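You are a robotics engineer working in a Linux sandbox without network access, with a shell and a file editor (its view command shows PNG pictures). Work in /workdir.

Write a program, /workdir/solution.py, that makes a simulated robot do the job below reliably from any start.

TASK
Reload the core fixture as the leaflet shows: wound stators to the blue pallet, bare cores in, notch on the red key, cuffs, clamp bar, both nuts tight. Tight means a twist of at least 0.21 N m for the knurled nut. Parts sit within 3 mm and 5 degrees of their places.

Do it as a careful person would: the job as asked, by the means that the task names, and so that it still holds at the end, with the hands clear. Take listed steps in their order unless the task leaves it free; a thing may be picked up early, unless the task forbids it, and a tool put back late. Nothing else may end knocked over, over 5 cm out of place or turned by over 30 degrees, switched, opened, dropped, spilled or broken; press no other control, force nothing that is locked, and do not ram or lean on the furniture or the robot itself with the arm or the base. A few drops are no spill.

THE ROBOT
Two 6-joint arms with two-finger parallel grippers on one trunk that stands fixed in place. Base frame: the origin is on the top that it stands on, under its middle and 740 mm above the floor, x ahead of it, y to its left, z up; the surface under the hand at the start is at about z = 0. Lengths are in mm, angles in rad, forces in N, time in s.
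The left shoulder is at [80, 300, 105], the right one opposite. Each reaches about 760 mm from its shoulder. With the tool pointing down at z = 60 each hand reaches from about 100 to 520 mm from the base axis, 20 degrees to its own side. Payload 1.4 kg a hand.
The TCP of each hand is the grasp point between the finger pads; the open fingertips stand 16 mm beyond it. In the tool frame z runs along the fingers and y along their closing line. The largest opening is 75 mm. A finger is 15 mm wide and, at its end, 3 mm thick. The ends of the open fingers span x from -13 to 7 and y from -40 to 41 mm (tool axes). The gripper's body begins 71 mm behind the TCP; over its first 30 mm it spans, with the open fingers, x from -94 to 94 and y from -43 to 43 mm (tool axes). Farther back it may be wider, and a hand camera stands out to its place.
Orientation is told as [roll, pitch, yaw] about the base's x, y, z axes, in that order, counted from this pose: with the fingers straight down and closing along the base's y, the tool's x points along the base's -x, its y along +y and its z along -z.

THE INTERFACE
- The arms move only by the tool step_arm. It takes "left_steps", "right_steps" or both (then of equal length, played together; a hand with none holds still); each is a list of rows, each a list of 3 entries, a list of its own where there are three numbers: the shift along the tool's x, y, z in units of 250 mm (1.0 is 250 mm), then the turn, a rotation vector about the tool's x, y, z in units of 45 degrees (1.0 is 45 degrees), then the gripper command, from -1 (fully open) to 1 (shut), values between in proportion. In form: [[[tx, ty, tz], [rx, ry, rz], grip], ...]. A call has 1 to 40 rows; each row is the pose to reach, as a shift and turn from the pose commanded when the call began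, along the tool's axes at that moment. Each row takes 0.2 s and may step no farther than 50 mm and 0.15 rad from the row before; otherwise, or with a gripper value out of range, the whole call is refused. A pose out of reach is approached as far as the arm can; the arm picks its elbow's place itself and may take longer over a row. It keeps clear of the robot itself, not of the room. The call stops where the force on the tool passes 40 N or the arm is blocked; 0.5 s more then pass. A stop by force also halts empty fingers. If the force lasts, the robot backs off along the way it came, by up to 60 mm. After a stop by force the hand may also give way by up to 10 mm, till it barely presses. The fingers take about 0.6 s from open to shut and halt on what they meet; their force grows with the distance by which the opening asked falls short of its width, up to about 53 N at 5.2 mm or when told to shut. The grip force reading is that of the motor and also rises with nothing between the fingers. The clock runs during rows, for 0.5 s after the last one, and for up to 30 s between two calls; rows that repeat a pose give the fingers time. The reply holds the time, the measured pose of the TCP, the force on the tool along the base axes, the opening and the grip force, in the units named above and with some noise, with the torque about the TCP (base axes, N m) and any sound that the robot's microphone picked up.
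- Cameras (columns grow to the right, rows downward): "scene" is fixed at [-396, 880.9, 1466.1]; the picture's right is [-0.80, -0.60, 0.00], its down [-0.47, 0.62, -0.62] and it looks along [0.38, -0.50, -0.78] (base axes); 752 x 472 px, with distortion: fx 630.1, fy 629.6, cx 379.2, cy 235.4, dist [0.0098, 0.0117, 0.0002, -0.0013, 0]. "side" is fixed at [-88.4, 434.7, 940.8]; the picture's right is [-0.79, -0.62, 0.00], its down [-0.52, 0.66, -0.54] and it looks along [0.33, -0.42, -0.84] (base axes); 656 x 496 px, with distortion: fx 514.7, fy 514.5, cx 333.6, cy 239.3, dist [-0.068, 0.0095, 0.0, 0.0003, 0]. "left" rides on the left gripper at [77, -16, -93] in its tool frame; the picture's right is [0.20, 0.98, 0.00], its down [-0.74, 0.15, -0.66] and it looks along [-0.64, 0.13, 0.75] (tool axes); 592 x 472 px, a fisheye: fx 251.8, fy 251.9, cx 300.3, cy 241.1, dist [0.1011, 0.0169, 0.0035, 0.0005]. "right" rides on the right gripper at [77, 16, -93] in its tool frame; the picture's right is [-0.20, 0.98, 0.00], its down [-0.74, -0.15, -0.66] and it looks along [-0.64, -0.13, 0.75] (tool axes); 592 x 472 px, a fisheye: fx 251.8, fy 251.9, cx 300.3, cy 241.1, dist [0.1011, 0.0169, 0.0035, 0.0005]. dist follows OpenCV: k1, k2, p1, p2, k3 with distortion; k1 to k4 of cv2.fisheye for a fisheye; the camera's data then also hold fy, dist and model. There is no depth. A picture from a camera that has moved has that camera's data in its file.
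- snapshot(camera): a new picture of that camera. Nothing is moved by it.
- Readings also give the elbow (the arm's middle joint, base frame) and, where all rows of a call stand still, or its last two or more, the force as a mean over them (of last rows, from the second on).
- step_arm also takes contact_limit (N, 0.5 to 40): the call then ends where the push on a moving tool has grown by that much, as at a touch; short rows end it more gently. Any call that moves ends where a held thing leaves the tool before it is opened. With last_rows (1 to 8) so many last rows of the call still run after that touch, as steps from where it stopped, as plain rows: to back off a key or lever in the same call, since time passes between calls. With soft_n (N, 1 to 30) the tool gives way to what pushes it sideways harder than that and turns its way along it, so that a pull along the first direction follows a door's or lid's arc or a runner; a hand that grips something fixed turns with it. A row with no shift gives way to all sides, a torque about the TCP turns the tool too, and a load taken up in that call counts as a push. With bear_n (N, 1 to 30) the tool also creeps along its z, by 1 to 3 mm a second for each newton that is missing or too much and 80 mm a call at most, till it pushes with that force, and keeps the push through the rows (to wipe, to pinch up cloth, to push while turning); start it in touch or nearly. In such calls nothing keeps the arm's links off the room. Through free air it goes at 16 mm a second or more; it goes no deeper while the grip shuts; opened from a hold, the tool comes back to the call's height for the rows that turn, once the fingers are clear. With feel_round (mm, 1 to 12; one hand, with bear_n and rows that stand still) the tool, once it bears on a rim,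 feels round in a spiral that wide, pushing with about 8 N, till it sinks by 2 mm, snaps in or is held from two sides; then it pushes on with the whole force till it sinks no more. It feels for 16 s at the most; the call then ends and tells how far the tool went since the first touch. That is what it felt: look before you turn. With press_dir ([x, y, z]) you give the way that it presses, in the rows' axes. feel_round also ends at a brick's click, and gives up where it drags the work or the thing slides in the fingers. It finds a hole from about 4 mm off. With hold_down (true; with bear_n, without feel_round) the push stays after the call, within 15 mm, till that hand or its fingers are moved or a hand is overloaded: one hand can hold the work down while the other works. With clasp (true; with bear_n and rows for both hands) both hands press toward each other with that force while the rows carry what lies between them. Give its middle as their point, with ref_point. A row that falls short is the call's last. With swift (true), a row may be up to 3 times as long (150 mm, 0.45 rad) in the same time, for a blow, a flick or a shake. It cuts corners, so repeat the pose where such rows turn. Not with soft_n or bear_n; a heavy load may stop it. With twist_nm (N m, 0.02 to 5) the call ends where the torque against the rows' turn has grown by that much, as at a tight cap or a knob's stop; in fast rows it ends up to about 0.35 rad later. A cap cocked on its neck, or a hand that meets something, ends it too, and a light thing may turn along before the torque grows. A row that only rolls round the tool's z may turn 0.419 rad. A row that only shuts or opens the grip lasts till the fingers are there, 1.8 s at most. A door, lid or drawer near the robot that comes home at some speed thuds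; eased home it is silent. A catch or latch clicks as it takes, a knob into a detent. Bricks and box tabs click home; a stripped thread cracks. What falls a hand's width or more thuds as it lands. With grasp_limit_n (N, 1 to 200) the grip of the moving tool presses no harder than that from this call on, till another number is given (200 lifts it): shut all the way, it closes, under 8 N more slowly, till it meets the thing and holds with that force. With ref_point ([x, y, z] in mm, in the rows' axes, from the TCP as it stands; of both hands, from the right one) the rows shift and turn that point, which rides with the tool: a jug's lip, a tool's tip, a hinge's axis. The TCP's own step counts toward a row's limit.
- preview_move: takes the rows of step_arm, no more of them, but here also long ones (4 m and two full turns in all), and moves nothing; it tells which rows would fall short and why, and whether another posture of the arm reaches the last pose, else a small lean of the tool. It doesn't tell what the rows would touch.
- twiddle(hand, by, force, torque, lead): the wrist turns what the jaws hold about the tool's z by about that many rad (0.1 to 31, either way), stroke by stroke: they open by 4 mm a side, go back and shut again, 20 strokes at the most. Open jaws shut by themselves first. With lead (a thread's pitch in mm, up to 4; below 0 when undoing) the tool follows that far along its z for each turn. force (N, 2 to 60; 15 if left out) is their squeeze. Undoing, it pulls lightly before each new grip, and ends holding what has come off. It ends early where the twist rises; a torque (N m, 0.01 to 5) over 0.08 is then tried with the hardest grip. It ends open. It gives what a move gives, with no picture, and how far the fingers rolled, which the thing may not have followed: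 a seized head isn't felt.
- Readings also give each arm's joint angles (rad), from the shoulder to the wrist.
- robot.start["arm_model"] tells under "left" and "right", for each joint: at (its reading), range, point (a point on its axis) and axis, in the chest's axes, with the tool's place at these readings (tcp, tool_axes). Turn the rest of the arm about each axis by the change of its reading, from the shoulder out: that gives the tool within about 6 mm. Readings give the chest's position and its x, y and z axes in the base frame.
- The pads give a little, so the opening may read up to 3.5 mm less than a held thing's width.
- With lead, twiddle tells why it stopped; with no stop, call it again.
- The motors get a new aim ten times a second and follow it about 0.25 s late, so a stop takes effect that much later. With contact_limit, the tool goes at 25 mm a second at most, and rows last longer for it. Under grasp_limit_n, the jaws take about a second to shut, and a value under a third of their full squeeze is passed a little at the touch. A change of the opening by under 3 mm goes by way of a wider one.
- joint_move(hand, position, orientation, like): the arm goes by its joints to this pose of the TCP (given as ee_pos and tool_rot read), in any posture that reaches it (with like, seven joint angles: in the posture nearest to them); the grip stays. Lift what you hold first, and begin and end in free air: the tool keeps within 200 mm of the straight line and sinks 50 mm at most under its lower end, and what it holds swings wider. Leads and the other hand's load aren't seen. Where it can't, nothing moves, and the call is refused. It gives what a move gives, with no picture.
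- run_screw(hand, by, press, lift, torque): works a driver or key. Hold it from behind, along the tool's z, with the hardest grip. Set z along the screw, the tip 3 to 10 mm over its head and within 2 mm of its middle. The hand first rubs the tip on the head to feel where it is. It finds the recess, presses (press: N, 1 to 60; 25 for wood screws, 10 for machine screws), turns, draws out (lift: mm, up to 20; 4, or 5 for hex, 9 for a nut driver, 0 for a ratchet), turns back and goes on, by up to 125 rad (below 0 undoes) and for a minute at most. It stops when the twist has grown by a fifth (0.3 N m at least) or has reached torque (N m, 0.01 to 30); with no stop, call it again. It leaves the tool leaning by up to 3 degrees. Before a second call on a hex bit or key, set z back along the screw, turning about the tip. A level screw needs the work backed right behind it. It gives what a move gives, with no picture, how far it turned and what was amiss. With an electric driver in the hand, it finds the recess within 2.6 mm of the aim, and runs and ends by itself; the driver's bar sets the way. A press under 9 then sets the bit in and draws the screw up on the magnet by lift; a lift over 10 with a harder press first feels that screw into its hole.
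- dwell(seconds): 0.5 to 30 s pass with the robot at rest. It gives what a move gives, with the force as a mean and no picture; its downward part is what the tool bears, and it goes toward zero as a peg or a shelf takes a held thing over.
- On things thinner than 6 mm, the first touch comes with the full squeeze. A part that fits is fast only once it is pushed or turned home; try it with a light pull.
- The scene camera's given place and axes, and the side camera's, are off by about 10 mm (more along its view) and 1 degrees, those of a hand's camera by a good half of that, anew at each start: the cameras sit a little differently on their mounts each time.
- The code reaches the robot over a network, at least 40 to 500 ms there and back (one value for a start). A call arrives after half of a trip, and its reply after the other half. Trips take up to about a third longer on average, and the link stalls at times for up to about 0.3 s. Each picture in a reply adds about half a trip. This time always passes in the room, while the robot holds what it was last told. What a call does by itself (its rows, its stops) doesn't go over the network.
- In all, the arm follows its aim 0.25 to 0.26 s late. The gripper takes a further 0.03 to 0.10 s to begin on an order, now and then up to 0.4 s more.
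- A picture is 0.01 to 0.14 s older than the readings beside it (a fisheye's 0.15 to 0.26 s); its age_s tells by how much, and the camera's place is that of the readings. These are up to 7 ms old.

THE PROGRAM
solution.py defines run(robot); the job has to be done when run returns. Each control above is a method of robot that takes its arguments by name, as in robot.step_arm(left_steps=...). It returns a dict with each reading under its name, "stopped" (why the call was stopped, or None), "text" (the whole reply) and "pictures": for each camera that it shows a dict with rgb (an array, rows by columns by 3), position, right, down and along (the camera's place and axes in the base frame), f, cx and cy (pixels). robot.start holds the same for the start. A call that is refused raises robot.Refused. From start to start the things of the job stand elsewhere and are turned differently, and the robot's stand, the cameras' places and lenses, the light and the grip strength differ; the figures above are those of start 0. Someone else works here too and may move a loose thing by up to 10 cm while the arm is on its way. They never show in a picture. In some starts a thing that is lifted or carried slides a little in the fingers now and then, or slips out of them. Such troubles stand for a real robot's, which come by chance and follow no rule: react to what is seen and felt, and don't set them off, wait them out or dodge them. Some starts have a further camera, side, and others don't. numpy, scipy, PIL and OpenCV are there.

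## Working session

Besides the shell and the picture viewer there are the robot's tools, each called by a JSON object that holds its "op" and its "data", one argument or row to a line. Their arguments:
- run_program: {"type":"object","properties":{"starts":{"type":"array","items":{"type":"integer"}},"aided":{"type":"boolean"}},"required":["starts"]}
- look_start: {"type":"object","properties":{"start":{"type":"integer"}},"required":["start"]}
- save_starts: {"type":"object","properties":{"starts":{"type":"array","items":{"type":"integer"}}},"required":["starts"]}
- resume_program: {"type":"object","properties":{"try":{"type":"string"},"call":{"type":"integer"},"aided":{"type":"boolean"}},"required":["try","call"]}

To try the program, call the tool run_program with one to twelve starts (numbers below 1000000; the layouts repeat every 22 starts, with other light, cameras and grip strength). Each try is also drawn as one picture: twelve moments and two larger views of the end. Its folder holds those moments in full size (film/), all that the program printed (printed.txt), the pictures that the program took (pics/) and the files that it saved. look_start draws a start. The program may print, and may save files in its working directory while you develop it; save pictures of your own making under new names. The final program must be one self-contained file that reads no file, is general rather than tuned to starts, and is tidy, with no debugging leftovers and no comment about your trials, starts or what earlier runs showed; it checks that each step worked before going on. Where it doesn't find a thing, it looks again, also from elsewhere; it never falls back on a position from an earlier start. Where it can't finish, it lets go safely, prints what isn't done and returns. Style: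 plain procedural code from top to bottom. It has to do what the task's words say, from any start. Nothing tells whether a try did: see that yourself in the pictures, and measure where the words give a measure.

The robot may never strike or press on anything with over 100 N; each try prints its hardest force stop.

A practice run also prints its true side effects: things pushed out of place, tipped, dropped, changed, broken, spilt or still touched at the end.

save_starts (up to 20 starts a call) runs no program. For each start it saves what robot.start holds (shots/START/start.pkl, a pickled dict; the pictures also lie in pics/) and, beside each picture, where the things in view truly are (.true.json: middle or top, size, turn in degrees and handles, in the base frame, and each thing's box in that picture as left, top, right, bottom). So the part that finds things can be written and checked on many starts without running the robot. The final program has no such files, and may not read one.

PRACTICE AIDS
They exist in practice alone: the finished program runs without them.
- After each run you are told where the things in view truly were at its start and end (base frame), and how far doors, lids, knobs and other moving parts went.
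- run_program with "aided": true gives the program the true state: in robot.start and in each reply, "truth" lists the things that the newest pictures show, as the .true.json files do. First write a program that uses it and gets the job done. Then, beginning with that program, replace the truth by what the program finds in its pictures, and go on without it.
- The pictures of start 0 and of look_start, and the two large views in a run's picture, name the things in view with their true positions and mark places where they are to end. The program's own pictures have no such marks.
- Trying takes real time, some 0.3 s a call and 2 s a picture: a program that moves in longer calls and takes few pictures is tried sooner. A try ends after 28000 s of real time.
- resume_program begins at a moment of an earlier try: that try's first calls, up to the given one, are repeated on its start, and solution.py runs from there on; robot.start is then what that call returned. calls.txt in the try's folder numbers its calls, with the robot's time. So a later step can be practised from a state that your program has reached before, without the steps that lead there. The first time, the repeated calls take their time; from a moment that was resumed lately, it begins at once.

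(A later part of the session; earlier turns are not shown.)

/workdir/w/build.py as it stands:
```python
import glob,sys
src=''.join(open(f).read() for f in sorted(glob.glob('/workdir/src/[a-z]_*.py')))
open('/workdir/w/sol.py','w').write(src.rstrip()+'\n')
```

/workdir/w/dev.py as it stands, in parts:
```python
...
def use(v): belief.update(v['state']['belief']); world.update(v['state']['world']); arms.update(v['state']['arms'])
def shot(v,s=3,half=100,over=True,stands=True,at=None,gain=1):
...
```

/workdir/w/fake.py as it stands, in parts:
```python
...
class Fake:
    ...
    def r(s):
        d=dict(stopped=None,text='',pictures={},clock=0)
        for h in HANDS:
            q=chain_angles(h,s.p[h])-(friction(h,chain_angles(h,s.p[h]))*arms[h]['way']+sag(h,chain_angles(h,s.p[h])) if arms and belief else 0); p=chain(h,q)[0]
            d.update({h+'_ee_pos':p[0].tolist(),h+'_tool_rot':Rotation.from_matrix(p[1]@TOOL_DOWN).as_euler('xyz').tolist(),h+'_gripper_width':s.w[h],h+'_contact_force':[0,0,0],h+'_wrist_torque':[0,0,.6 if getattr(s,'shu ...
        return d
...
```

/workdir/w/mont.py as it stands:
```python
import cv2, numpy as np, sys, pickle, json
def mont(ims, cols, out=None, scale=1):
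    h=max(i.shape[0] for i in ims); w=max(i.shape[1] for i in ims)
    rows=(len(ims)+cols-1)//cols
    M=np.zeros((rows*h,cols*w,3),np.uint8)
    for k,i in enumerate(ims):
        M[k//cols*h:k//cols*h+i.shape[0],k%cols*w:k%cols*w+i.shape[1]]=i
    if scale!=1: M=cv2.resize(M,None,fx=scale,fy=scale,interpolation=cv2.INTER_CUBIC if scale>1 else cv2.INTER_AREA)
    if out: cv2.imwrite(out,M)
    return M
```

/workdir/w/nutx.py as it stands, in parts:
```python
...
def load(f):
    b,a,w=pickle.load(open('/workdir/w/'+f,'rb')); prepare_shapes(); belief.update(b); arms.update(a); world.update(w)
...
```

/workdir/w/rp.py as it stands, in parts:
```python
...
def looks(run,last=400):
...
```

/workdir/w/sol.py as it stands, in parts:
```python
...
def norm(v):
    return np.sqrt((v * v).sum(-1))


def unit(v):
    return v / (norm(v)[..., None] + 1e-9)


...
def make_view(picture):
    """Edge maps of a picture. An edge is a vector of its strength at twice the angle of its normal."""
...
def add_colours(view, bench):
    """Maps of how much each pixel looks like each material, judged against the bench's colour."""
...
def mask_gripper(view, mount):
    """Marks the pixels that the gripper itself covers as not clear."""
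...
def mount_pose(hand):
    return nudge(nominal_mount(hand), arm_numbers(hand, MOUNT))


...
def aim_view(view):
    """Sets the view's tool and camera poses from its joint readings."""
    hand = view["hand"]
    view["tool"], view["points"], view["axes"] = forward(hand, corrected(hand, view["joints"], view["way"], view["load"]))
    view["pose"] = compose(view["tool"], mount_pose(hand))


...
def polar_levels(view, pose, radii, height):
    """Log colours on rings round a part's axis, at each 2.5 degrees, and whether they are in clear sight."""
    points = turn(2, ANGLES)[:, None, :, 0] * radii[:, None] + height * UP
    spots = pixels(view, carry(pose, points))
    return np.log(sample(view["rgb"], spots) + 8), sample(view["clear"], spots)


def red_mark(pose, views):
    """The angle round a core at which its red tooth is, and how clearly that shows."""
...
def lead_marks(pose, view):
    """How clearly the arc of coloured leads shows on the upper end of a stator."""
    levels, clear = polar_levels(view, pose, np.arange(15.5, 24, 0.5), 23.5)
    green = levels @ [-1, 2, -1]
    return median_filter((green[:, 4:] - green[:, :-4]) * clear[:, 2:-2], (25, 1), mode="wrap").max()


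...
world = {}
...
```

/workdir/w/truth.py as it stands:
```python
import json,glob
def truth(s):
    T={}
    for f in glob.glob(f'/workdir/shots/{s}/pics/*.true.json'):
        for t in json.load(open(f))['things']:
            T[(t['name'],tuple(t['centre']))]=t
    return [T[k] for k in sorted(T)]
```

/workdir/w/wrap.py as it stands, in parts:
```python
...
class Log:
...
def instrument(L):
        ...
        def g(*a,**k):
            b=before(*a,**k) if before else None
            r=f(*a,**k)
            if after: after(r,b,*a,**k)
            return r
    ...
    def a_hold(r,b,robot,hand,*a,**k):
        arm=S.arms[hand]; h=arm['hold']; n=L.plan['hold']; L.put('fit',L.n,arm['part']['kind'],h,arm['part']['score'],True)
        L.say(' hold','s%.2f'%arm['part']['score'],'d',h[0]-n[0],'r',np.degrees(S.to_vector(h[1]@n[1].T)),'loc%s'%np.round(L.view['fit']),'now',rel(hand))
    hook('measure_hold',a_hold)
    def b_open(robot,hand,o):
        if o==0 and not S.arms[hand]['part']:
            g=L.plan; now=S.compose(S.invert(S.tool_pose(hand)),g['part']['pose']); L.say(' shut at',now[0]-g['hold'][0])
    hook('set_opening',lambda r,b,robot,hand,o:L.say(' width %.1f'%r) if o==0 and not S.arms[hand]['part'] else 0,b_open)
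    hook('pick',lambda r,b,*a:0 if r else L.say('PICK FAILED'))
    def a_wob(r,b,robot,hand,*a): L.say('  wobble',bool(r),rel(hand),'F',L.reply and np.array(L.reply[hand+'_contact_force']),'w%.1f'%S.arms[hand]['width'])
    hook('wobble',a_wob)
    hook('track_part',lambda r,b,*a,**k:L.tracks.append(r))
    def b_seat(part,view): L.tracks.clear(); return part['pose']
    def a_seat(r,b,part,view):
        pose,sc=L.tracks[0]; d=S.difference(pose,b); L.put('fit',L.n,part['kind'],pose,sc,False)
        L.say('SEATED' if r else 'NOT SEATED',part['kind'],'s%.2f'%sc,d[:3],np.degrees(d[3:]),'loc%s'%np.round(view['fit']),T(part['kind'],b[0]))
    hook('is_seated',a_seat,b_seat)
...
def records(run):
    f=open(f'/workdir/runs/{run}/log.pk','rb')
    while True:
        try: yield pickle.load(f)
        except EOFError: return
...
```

View /workdir/w/a.png

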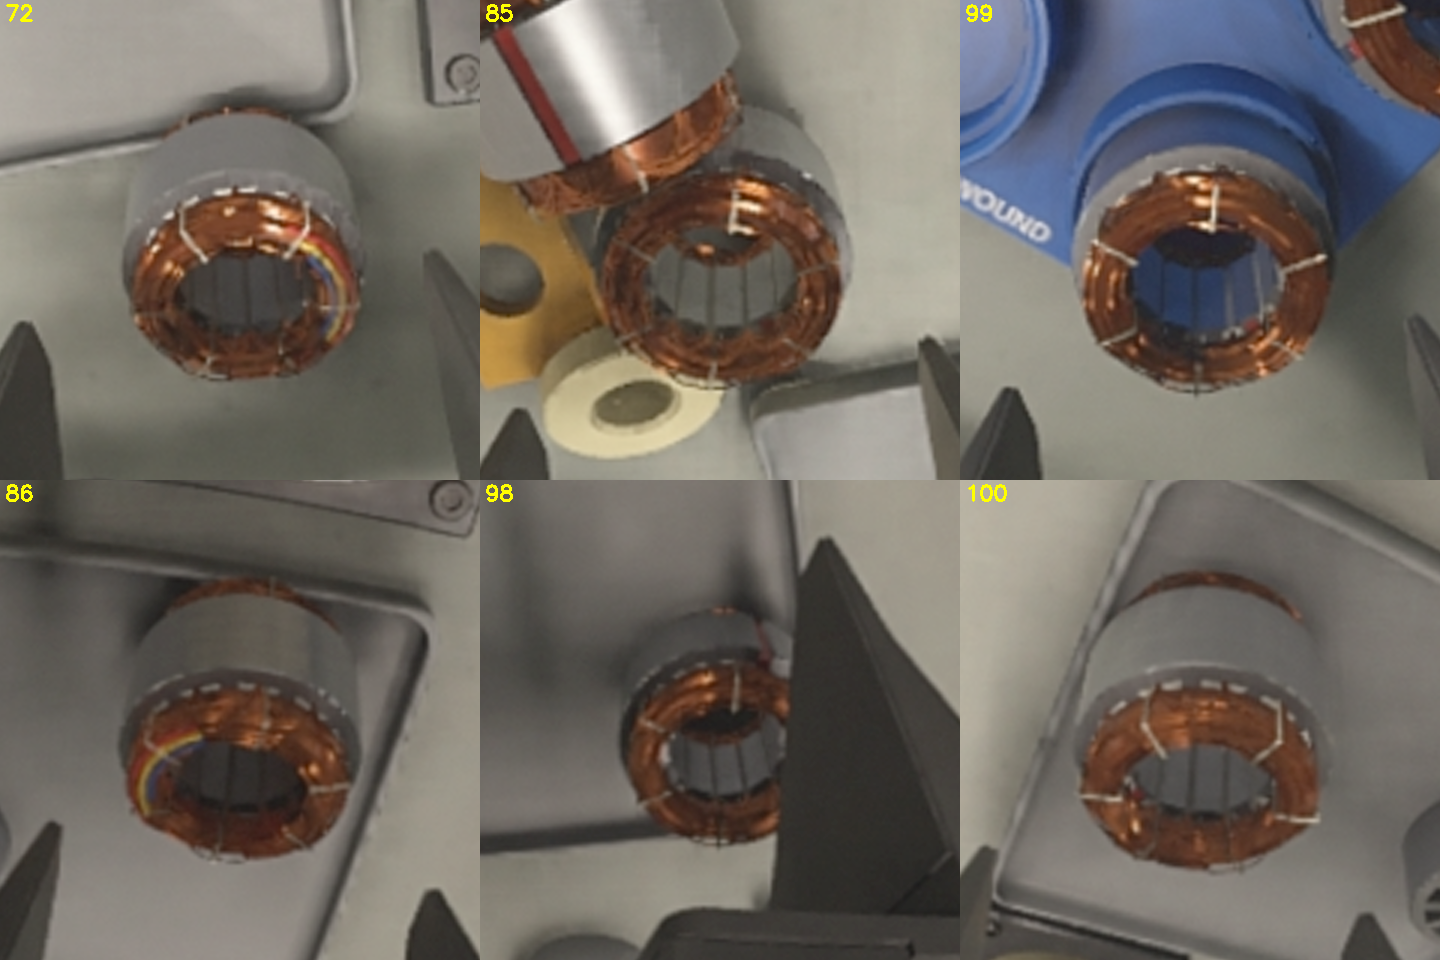

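```bash
cd /workdir/w; cat > t54.py <<'EOF'
from dev import *
np.set_printoptions(precision=0,suppress=True,linewidth=170)
import re
for run in sys.argv[1:]:
    L=open(f'../runs/{run}/trace.txt').read().split('\n')
    N=[(i,int(l[1:l.index(']')])) for i,l in enumerate(L) if 'PICK FAILED' in l]
    C={}; looks={}
    for r in records(run):
        if r[0]=='call': C[r[1]]=r
        if r[0]=='look': looks[r[1]]=r
    for i,n in N:
        j=max(k for k in range(i) if ' find ' in L[k]); m=int(L[j][1:L[j].index(']')]); h=looks[m][2]
        if any('left the tool' in l for l in L[j:i]): continue
        print(run[-3:],re.sub(' +',' ',L[j])[:125]); print('    ',re.sub(' +',' ',' | '.join(L[j+1:i]))[:200])
        print('    ',' '.join('%s F%s'%(np.array(C[k][4][h+'_ee_pos']),np.array(C[k][4][h+'_contact_force'])) for k in range(m+1,min(n,m+4))).replace('.','').replace('  ',' '))
        j=[k for k in range(i,len(L)) if ' find ' in L[k]][0]; print('     next',re.sub(' +',' ',L[j])[:125])
EOF
python t54.py 020_start2{34,37,39} 017_start22{1,3,4,8,9}
```

```text
234 [213] find True s0.80 d [-0.2 -0.5 0.3] r [-0. -0. 0.] t0 loc[239. 145. 1.] T[ 170 -259 9] y-89 t0
     [213] plan cuff [ 172. -256.2 8.7] t0 y-146 right c41 seat ('cuff', 3) th0.2 
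     [ 169 -260  68] F[1 0 2] [ 170 -259  30] F[ 0 -2 2] [ 172 -254  30] F[-1 -2 -1]
     next [220] find True s0.79 d [ 0.2 0.6 -0.2] r [-0. 0. -0.] t0 loc[228. 137. 1.] T[ 170 -259 9] y-88 t0
234 [220] find True s0.79 d [ 0.2 0.6 -0.2] r [-0. 0. -0.] t0 loc[228. 137. 1.] T[ 170 -259 9] y-88 t0
     [220] plan cuff [ 172.1 -255.6 8.5] t0 y-146 right c58 seat ('cuff', 3) th0.1 | [227] shut at [-12.8 4.7 13. ] | [228] width 0.0
     [ 171 -258  69] F[2 1 1] [ 165 -257  32] F[-3 -2 12] [ 164 -257  33] F[-5 -3 12]
     next [232] find True s0.82 d [ 0.1 -0.3 -0.2] r [-0. 0. -0.] t0 loc[229. 145. 1.] T[ 170 -259 9] y-88 t0
234 [232] find True s0.82 d [ 0.1 -0.3 -0.2] r [-0. 0. -0.] t0 loc[229. 145. 1.] T[ 170 -259 9] y-88 t0
     [232] plan cuff [ 172.2 -255.9 8.3] t0 y-146 right c57 seat ('cuff', 3) th0.1 | [239] shut at [-13.3 5.6 13.8] | [240] width 0.0
     [ 169 -258  68] F[2 2 2] [ 165 -259  32] F[-2 -1 11] [ 164 -259  32] F[-7 -2 11]
     next [244] find True s0.79 d [-0.3 0. 0.3] r [ 0. -0. 0.] t0 loc[227. 141. 2.] T[ 170 -259 9] y-88 t0
237 [143] find True s0.55 d [-3.1 -1.2 -1.8] r [-0. 0.4 -1. ] t0 loc[0. 0. 0.] T[248 429 13] y99 t1
     [143] plan core [283.3 462.1 10.7] t0 y-163 left c2 seat ('core', 1) th0.0 
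     [289 465 68] F[ 0 -1 2] [286 464 40] F[ 2 3 16]
     next [148] find True s0.65 d [-2.2 -1.2 -1. ] r [ 0. 0. -0.8] t0 loc[53. 27. 0.] T[340 314 17] y-119 t0
239 [42] find True s0.53 d [-17. -2.8 0. ] r [-0. -0.1 -0. ] t0 loc[319. 222. 4.] T[105 82 25] y-78 t0
     [42] plan stator [127.5 90.3 24.5] t0 y-99 right c-1 seat ('stator', 0) th0.1 | [44] shut at [-0.3 0.3 1. ] | [45] width 0.0
     [124 115 86] F[1 7 1] [125 116 48] F[-0 0 1] [126 116 46] F[-0 -2 2]
     next [50] find True s0.62 d [-0.8 0.2 0.8] r [-0.7 0.1 0.2] t16 loc[672. 547. 7.] T[310 128 30] y129 t15
221 [194] find True s0.79 d [0.7 1. 0.5] r [-0. 0. -0.] t0 loc[20. 16. 0.] T[482 147 9] y-37 t0
     [194] plan cuff [481.9 134.4 8.9] t0 y-43 left c0 seat ('cuff', 3) th0.0 | [197] shut at [2. 0.7 2.6] | [198] width 0.0
     [481 151 68] F[ 1 -0 2] [480 151 27] F[-0 -1 3] [481 150 28] F[1 0 0]
     next [202] find False s0.03 d [0. 0. 0.] r [0. 0. 0.] t0 loc[9. 7. 0.] T[525 98 9] y-38 t0
223 [119] find True s0.55 d [-0. 0.8 0. ] r [0. 0.1 0.9] t0 loc[193. 136. 0.] T[ 51 118 13] y55 t0
     [119] plan core [ 44.3 119. 11.7] t0 y146 left c1 seat ('core', 2) th0.0 | [122] shut at [ 0.8 0.6 -0.5] | [123] width 0.2
     [ 41 110 72] F[0 0 2] [ 40 110 28] F[1 0 2] [ 41 109 31] F[ 0 -2 -1]
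     next [127] find True s0.61 d [-1.1 0.4 -0.7] r [ 0. -0. -0.1] t0 loc[13. 9. 0.] T[429 185 13] y101 t0
224 [144] find True s0.55 d [-0.7 0.4 -1.8] r [ 0. 0. -1.2] t0 loc[0. 0. 0.] T[ 69 145 13] y84 t0
     [144] plan core [ 59.7 145.8 11.6] t0 y173 right c7 seat ('core', 0) th0.6 | [146] shut at [-2. -0.1 0.4] | [147] width 55.6
     [ 65 157 80] F[1 0 1] [ 64 158 39] F[ 1 -1 3] [ 64 158 39] F[ 1 -0 5]
     next [153] find True s0.57 d [ 0.4 0.4 -0.5] r [-0. -0. 1.3] t0 loc[0. 0. 0.] T[ 70 145 13] y84 t0
224 [153] find True s0.57 d [ 0.4 0.4 -0.5] r [-0. -0. 1.3] t0 loc[0. 0. 0.] T[ 70 145 13] y84 t0
     [153] plan core [ 60. 146.1 11.1] t0 y174 right c15 seat ('core', 0) th0.8 
     [ 66 156 82] F[-2 -0 2] [ 66 156 38] F[ 0 -1 2] [ 66 158 39] F[-0 0 1]
     next [167] find True s0.78 d [-0.4 0.5 0.1] r [ 1.8 0.9 -0.4] t2 loc[0. 0. 0.] T[ 70 145 13] y84 t0
224 [167] find True s0.78 d [-0.4 0.5 0.1] r [ 1.8 0.9 -0.4] t2 loc[0. 0. 0.] T[ 70 145 13] y84 t0
     [167] plan core [ 59.6 146.7 11.1] t2 y173 right c21 seat None th0.5 [ 460. -500. 12.5] t0 y90
     [ 62 153 73] F[1 5 0] [ 62 153 69] F[1 2 1]
     next [173] find True s0.48 d [-0.7 0.2 0.8] r [-1.8 -0.9 -0.8] t0 loc[0. 0. 0.] T[ 70 145 13] y84 t0
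228 [72] find True s0.64 d [ 0.5 -0.1 -0.7] r [-0.4 -0.4 -0.4] t36 loc[217. 156. 1.] T[323 163 34] y51 t36
     [72] plan stator [312.3 165. 34.1] t36 y-128 right c0 seat ('stator', 0) th0.1 
     [315 161 94] F[1 1 0] [313 158 40] F[3 6 1]
     next [78] find True s0.59 d [ 0.3 0.1 -1.2] r [-0. -0. -0.] t0 loc[462. 261. 0.] T[160 197 25] y-109 t0
229 [100] find True s0.55 d [-0.8 0.3 -1.3] r [ 0. 0. -1.2] t0 loc[112. 89. 1.] T[180 300 17] y143 t0
     [100] plan core [190.8 299.1 13.8] t0 y-131 left c1 seat ('core', 0) th0.0 
     [185 299 78] F[-0 1 1]
     next [105] find True s0.50 d [-0.9 2.4 0.7] r [-0. 0.1 0.2] t0 loc[0. 0. 0.] T[ 89 468 13] y142 t0
229 [157] find True s0.54 d [ 1. -0.7 0.3] r [-0. -0. 2.4] t0 loc[70. 31. 1.] T[180 300 17] y143 t0
     [157] plan core [191.8 298.4 14.1] t0 y-128 left c1 seat ('core', 2) th0.0 
     [178 303 70] F[0 0 2] [178 303 60] F[ 2 -0 2]
     next [163] find True s0.54 d [-1.1 1.2 -0.2] r [ 0. 0. -0.9] t0 loc[81. 62. 1.] T[180 300 17] y143 t0
229 [163] find True s0.54 d [-1.1 1.2 -0.2] r [ 0. 0. -0.9] t0 loc[81. 62. 1.] T[180 300 17] y143 t0
     [163] plan core [190.7 299.6 14. ] t0 y-129 left c3 seat ('core', 2) th0.2 
     [184 297 73] F[ 1 -1 2] [182 298 56] F[-1 -1 1]
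     next [170] find True s0.55 d [-0.2 1.6 -0.7] r [ 0. 0. -0.2] t0 loc[42. 34. 0.] T[180 300 17] y143 t0
229 [170] find True s0.55 d [-0.2 1.6 -0.7] r [ 0. 0. -0.2] t0 loc[42. 34. 0.] T[180 300 17] y143 t0
     [170] plan core [190.5 301.2 13.3] t0 y-129 left c5 seat ('core', 2) th0.3 
     [184 300 67] F[ 2 -3 2] [182 300 59] F[ 1 -1 1]
     next [180] find True s0.42 d [-0.1 1.1 -0.3] r [ 0. 0. -1.2] t0 loc[60. 52. 1.] T[180 300 17] y143 t0
229 [180] find True s0.42 d [-0.1 1.1 -0.3] r [ 0. 0. -1.2] t0 loc[60. 52. 1.] T[180 300 17] y143 t0
     [180] plan core [191.2 300.3 13.9] t0 y-130 left c9 seat ('core', 2) th0.2 
     [184 299 72] F[ 2 -1 1] [183 300 71] F[ 1 -1 1]
     next [188] find True s0.54 d [ 0.1 -2.3 0.1] r [-0. -0. 2.3] t0 loc[159. 90. 0.] T[180 300 17] y143 t0
229 [188] find True s0.54 d [ 0.1 -2.3 0.1] r [-0. -0. 2.3] t0 loc[159. 90. 0.] T[180 300 17] y143 t0
     [188] plan core [191.2 298. 14. ] t0 y-128 left c11 seat ('core', 2) th0.2 
     [179 306 77] F[0 1 2]
     next [193] find True s0.57 d [-0.2 0.9 0. ] r [0. 0. 0.1] t0 loc[50. 24. 0.] T[180 300 17] y143 t0
```

```bash
cd /workdir/w; python t50.py 017_start22{0,1,2,3,4,5,6,8,9} 020_start2{30..41} | head -1; cat >> dev.py <<'EOF'
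def caseview(c):
    v=make_view(c['pic']); v.update(c['meta'],state=c['state'],fits=[(c['kind'],c['pose'],c['score'],c['held'])],n=c['n']); use(v); aim_view(v); mask_gripper(v,mount_pose(v['hand'])); add_colours(v,world[v['hand']]); return v
EOF
cat > t55.py <<'EOF'
from dev import *
C=pickle.load(open('cases.pkl','rb')); R={'stator':[],'core':[]}
for c in C:
    if c['kind'] in R and c['score']>0.35 and not c['held'] and norm((np.array(c['truth']['centre'])-c['pose'][0])[:2])<22:
        v=caseview(c); p=c['pose']; s=unit(v['pose'][0]-p[0])@p[1][:,2]
        if s<0: p=(p[0],p[1]*[1,-1,-1])
        m=lead_marks(p,v) if c['kind']=='stator' else red_mark(p,[v])[1]
        R[c['kind']].append((m,c['run'][-3:],c['n'],c['truth']['tilt'],abs(s),norm(v['pose'][0]-p[0]),c['score']))
for k,r in R.items():
    r.sort(); print(k,len(r),np.percentile([x[0] for x in r],[10,25,50,75,90]))
    print('; '.join('%.2f %s/%d t%d c%.1f d%d s%.1f'%x for x in r[:34 if k=='stator' else 12]))
EOF
python t55.py
```

```text
668
stator 212 [0.2 0.5 0.6 0.7 0.8]
0.05 236/66 t103 c0.6 d236 s0.7; 0.06 235/128 t90 c0.8 d191 s0.8; 0.06 235/89 t90 c0.7 d188 s0.7; 0.07 236/97 t103 c0.8 d178 s0.7; 0.07 235/108 t90 c0.8 d195 s0.8; 0.09 235/105 t90 c0.1 d215 s0.5; 0.09 240/85 t90 c0.7 d183 s0.7; 0.09 222/117 t90 c0.1 d180 s0.6; 0.10 235/118 t90 c0.8 d196 s0.7; 0.10 222/111 t90 c0.7 d176 s0.8; 0.10 237/100 t180 c0.7 d179 s0.7; 0.10 237/126 t180 c0.7 d169 s0.8; 0.10 237/98 t180 c0.9 d214 s0.6; 0.11 222/83 t180 c0.9 d261 s0.5; 0.12 237/114 t180 c0.7 d176 s0.7; 0.13 222/99 t180 c0.9 d171 s0.8; 0.18 224/96 t0 c0.6 d164 s0.7; 0.19 235/115 t90 c0.4 d215 s0.4; 0.20 222/85 t180 c0.9 d176 s0.6; 0.23 233/52 t0 c0.8 d171 s0.7; 0.23 230/88 t0 c0.9 d180 s0.5; 0.23 235/87 t0 c0.9 d176 s0.6; 0.24 236/100 t103 c0.5 d201 s0.6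; 0.25 235/125 t90 c0.4 d212 s0.4; 0.29 225/72 t0 c0.9 d179 s0.6; 0.30 224/84 t0 c0.6 d167 s0.7; 0.31 235/121 t90 c0.6 d216 s0.6; 0.31 232/84 t21 c0.6 d175 s0.7; 0.31 222/114 t90 c0.7 d183 s0.6; 0.33 236/83 t0 c0.7 d162 s0.7; 0.34 235/92 t90 c0.6 d213 s0.6; 0.34 220/82 t0 c0.8 d170 s0.6; 0.35 235/131 t90 c0.6 d217 s0.6; 0.35 235/111 t90 c0.6 d215 s0.7
core 195 [0.6 0.7 1.  1.  1.1]
0.28 224/167 t0 c1.0 d191 s0.8; 0.32 220/159 t0 c0.8 d173 s0.7; 0.36 222/208 t0 c1.0 d194 s0.6; 0.36 228/132 t0 c0.9 d179 s0.6; 0.37 230/144 t0 c1.0 d187 s0.7; 0.41 230/130 t0 c0.9 d176 s0.5; 0.42 230/128 t0 c0.9 d179 s0.5; 0.45 233/258 t0 c0.8 d172 s0.5; 0.46 228/147 t0 c0.9 d176 s0.5; 0.48 234/134 t0 c0.9 d169 s0.4; 0.48 233/224 t0 c0.9 d181 s0.5; 0.49 233/158 t0 c1.0 d175 s0.6
```

```bash
cd /workdir/w; cat > t56.py <<'EOF'
from dev import *
C=pickle.load(open('cases.pkl','rb')); W=[('224',96),('233',52),('230',88),('235',87),('236',100),('222',85),('222',99),('237',114)]; I=[]
for r,n in W:
    c=[c for c in C if c['run'][-3:]==r and c['n']==n][0]; v=caseview(c); p=c['pose']
    if unit(v['pose'][0]-p[0])@p[1][:,2]<0: p=(p[0],p[1]*[1,-1,-1])
    L,cl=polar_levels(v,p,np.arange(13,27,0.5),23.5); im=(np.exp(L)-8).clip(0,255).astype(np.uint8).transpose(1,0,2)[...,::-1]
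    I.append(np.hstack([cv2.resize(shot(v,2,56,False),(140,140)),cv2.resize(np.ascontiguousarray(im),(576,140),interpolation=cv2.INTER_CUBIC)]))
mont(I,2,'a.png')
EOF
python t56.py
```

```text
(no output)
```

View /workdir/w/a.png

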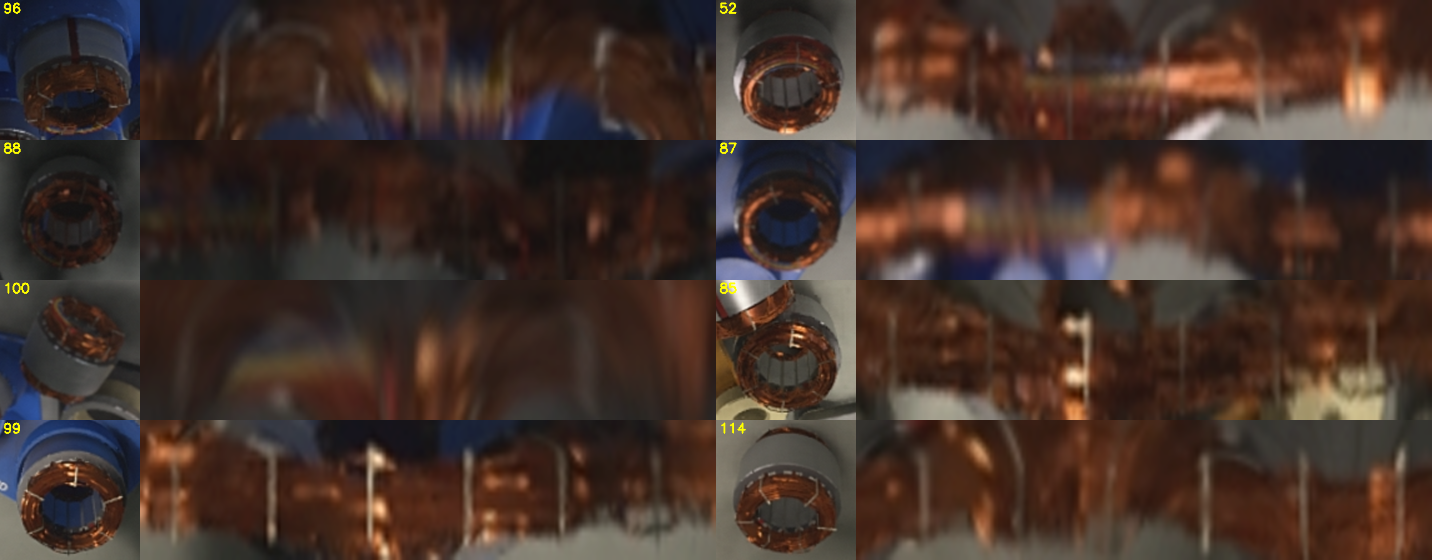

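```bash
cd /workdir/w; cat > t57.py <<'EOF'
from dev import *
C=pickle.load(open('cases.pkl','rb')); R=[]
def f(p,v,h,d,mode,w=25,off=8):
    L,cl=polar_levels(v,p,np.arange(14.5,26,0.5),h); g=L@[-1,2,-1]
    a,b=g[:,d:-d]-g[:,:-2*d],g[:,d:-d]-g[:,2*d:]
    x={'min':np.minimum(a,b),'mix':np.minimum(a,b)*.5+(a+b)/4,'a':a}[mode]*cl[:,d:-d]
    x=cv2.dilate(x,np.ones((1,3))) if w<0 else x
    return median_filter(x,(abs(w),1),mode='wrap').max()
BOT={('236',66),('235',128),('235',89),('236',97),('235',108),('240',85),('235',118),('222',111)}
V=[(23.5,4,'a',25),(23.5,4,'min',25),(23.5,4,'mix',25),(23.5,3,'min',25),(23.5,5,'min',25),(24.5,4,'min',25),(25.5,4,'min',25),(24.5,4,'min',-25),(24.5,4,'min',-31),(24.5,4,'mix',-31)]
for c in C:
    if c['kind']=='stator' and c['score']>0.35 and not c['held'] and norm((np.array(c['truth']['centre'])-c['pose'][0])[:2])<22:
        v=caseview(c); p=c['pose']; s=unit(v['pose'][0]-p[0])@p[1][:,2]
        if abs(s)<0.5: continue
        if s<0: p=(p[0],p[1]*[1,-1,-1])
        R.append([c['truth']['tilt']>170 or (c['run'][-3:],c['n']) in BOT]+[f(p,v,*a) for a in V])
R=np.array(R,float); np.set_printoptions(precision=2)
for k,a in enumerate(V): print(a,'bottom',np.sort(R[R[:,0]==1,k+1])[-4:],'top',np.sort(R[R[:,0]==0,k+1])[:8],np.median(R[R[:,0]==0,k+1]).round(2))
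EOF
python t57.py
```

```text
(23.5, 4, 'a', 25) bottom [0.11 0.12 0.13 0.2 ] top [0.18 0.23 0.23 0.23 0.29 0.3  0.31 0.31] 0.6
(23.5, 4, 'min', 25) bottom [0.03 0.04 0.04 0.04] top [0.07 0.11 0.13 0.18 0.2  0.21 0.22 0.22] 0.56
(23.5, 4, 'mix', 25) bottom [0.04 0.05 0.05 0.06] top [0.08 0.12 0.15 0.21 0.22 0.22 0.23 0.24] 0.61
(23.5, 3, 'min', 25) bottom [0.02 0.02 0.02 0.04] top [0.03 0.05 0.08 0.11 0.11 0.12 0.12 0.14] 0.37
(23.5, 5, 'min', 25) bottom [0.03 0.04 0.05 0.05] top [0.12 0.17 0.2  0.21 0.22 0.25 0.26 0.26] 0.64
(24.5, 4, 'min', 25) bottom [0.03 0.04 0.04 0.05] top [0.08 0.13 0.14 0.16 0.17 0.17 0.17 0.2 ] 0.56
(25.5, 4, 'min', 25) bottom [0.03 0.03 0.03 0.04] top [0.04 0.08 0.08 0.09 0.1  0.11 0.13 0.16] 0.53
(24.5, 4, 'min', -25) bottom [0.05 0.06 0.06 0.06] top [0.09 0.14 0.18 0.2  0.22 0.22 0.23 0.24] 0.58
(24.5, 4, 'min', -31) bottom [0.05 0.05 0.05 0.05] top [0.09 0.13 0.18 0.19 0.19 0.2  0.22 0.22] 0.56
(24.5, 4, 'mix', -31) bottom [0.05 0.06 0.06 0.06] top [0.09 0.14 0.19 0.2  0.21 0.22 0.22 0.22] 0.61
```

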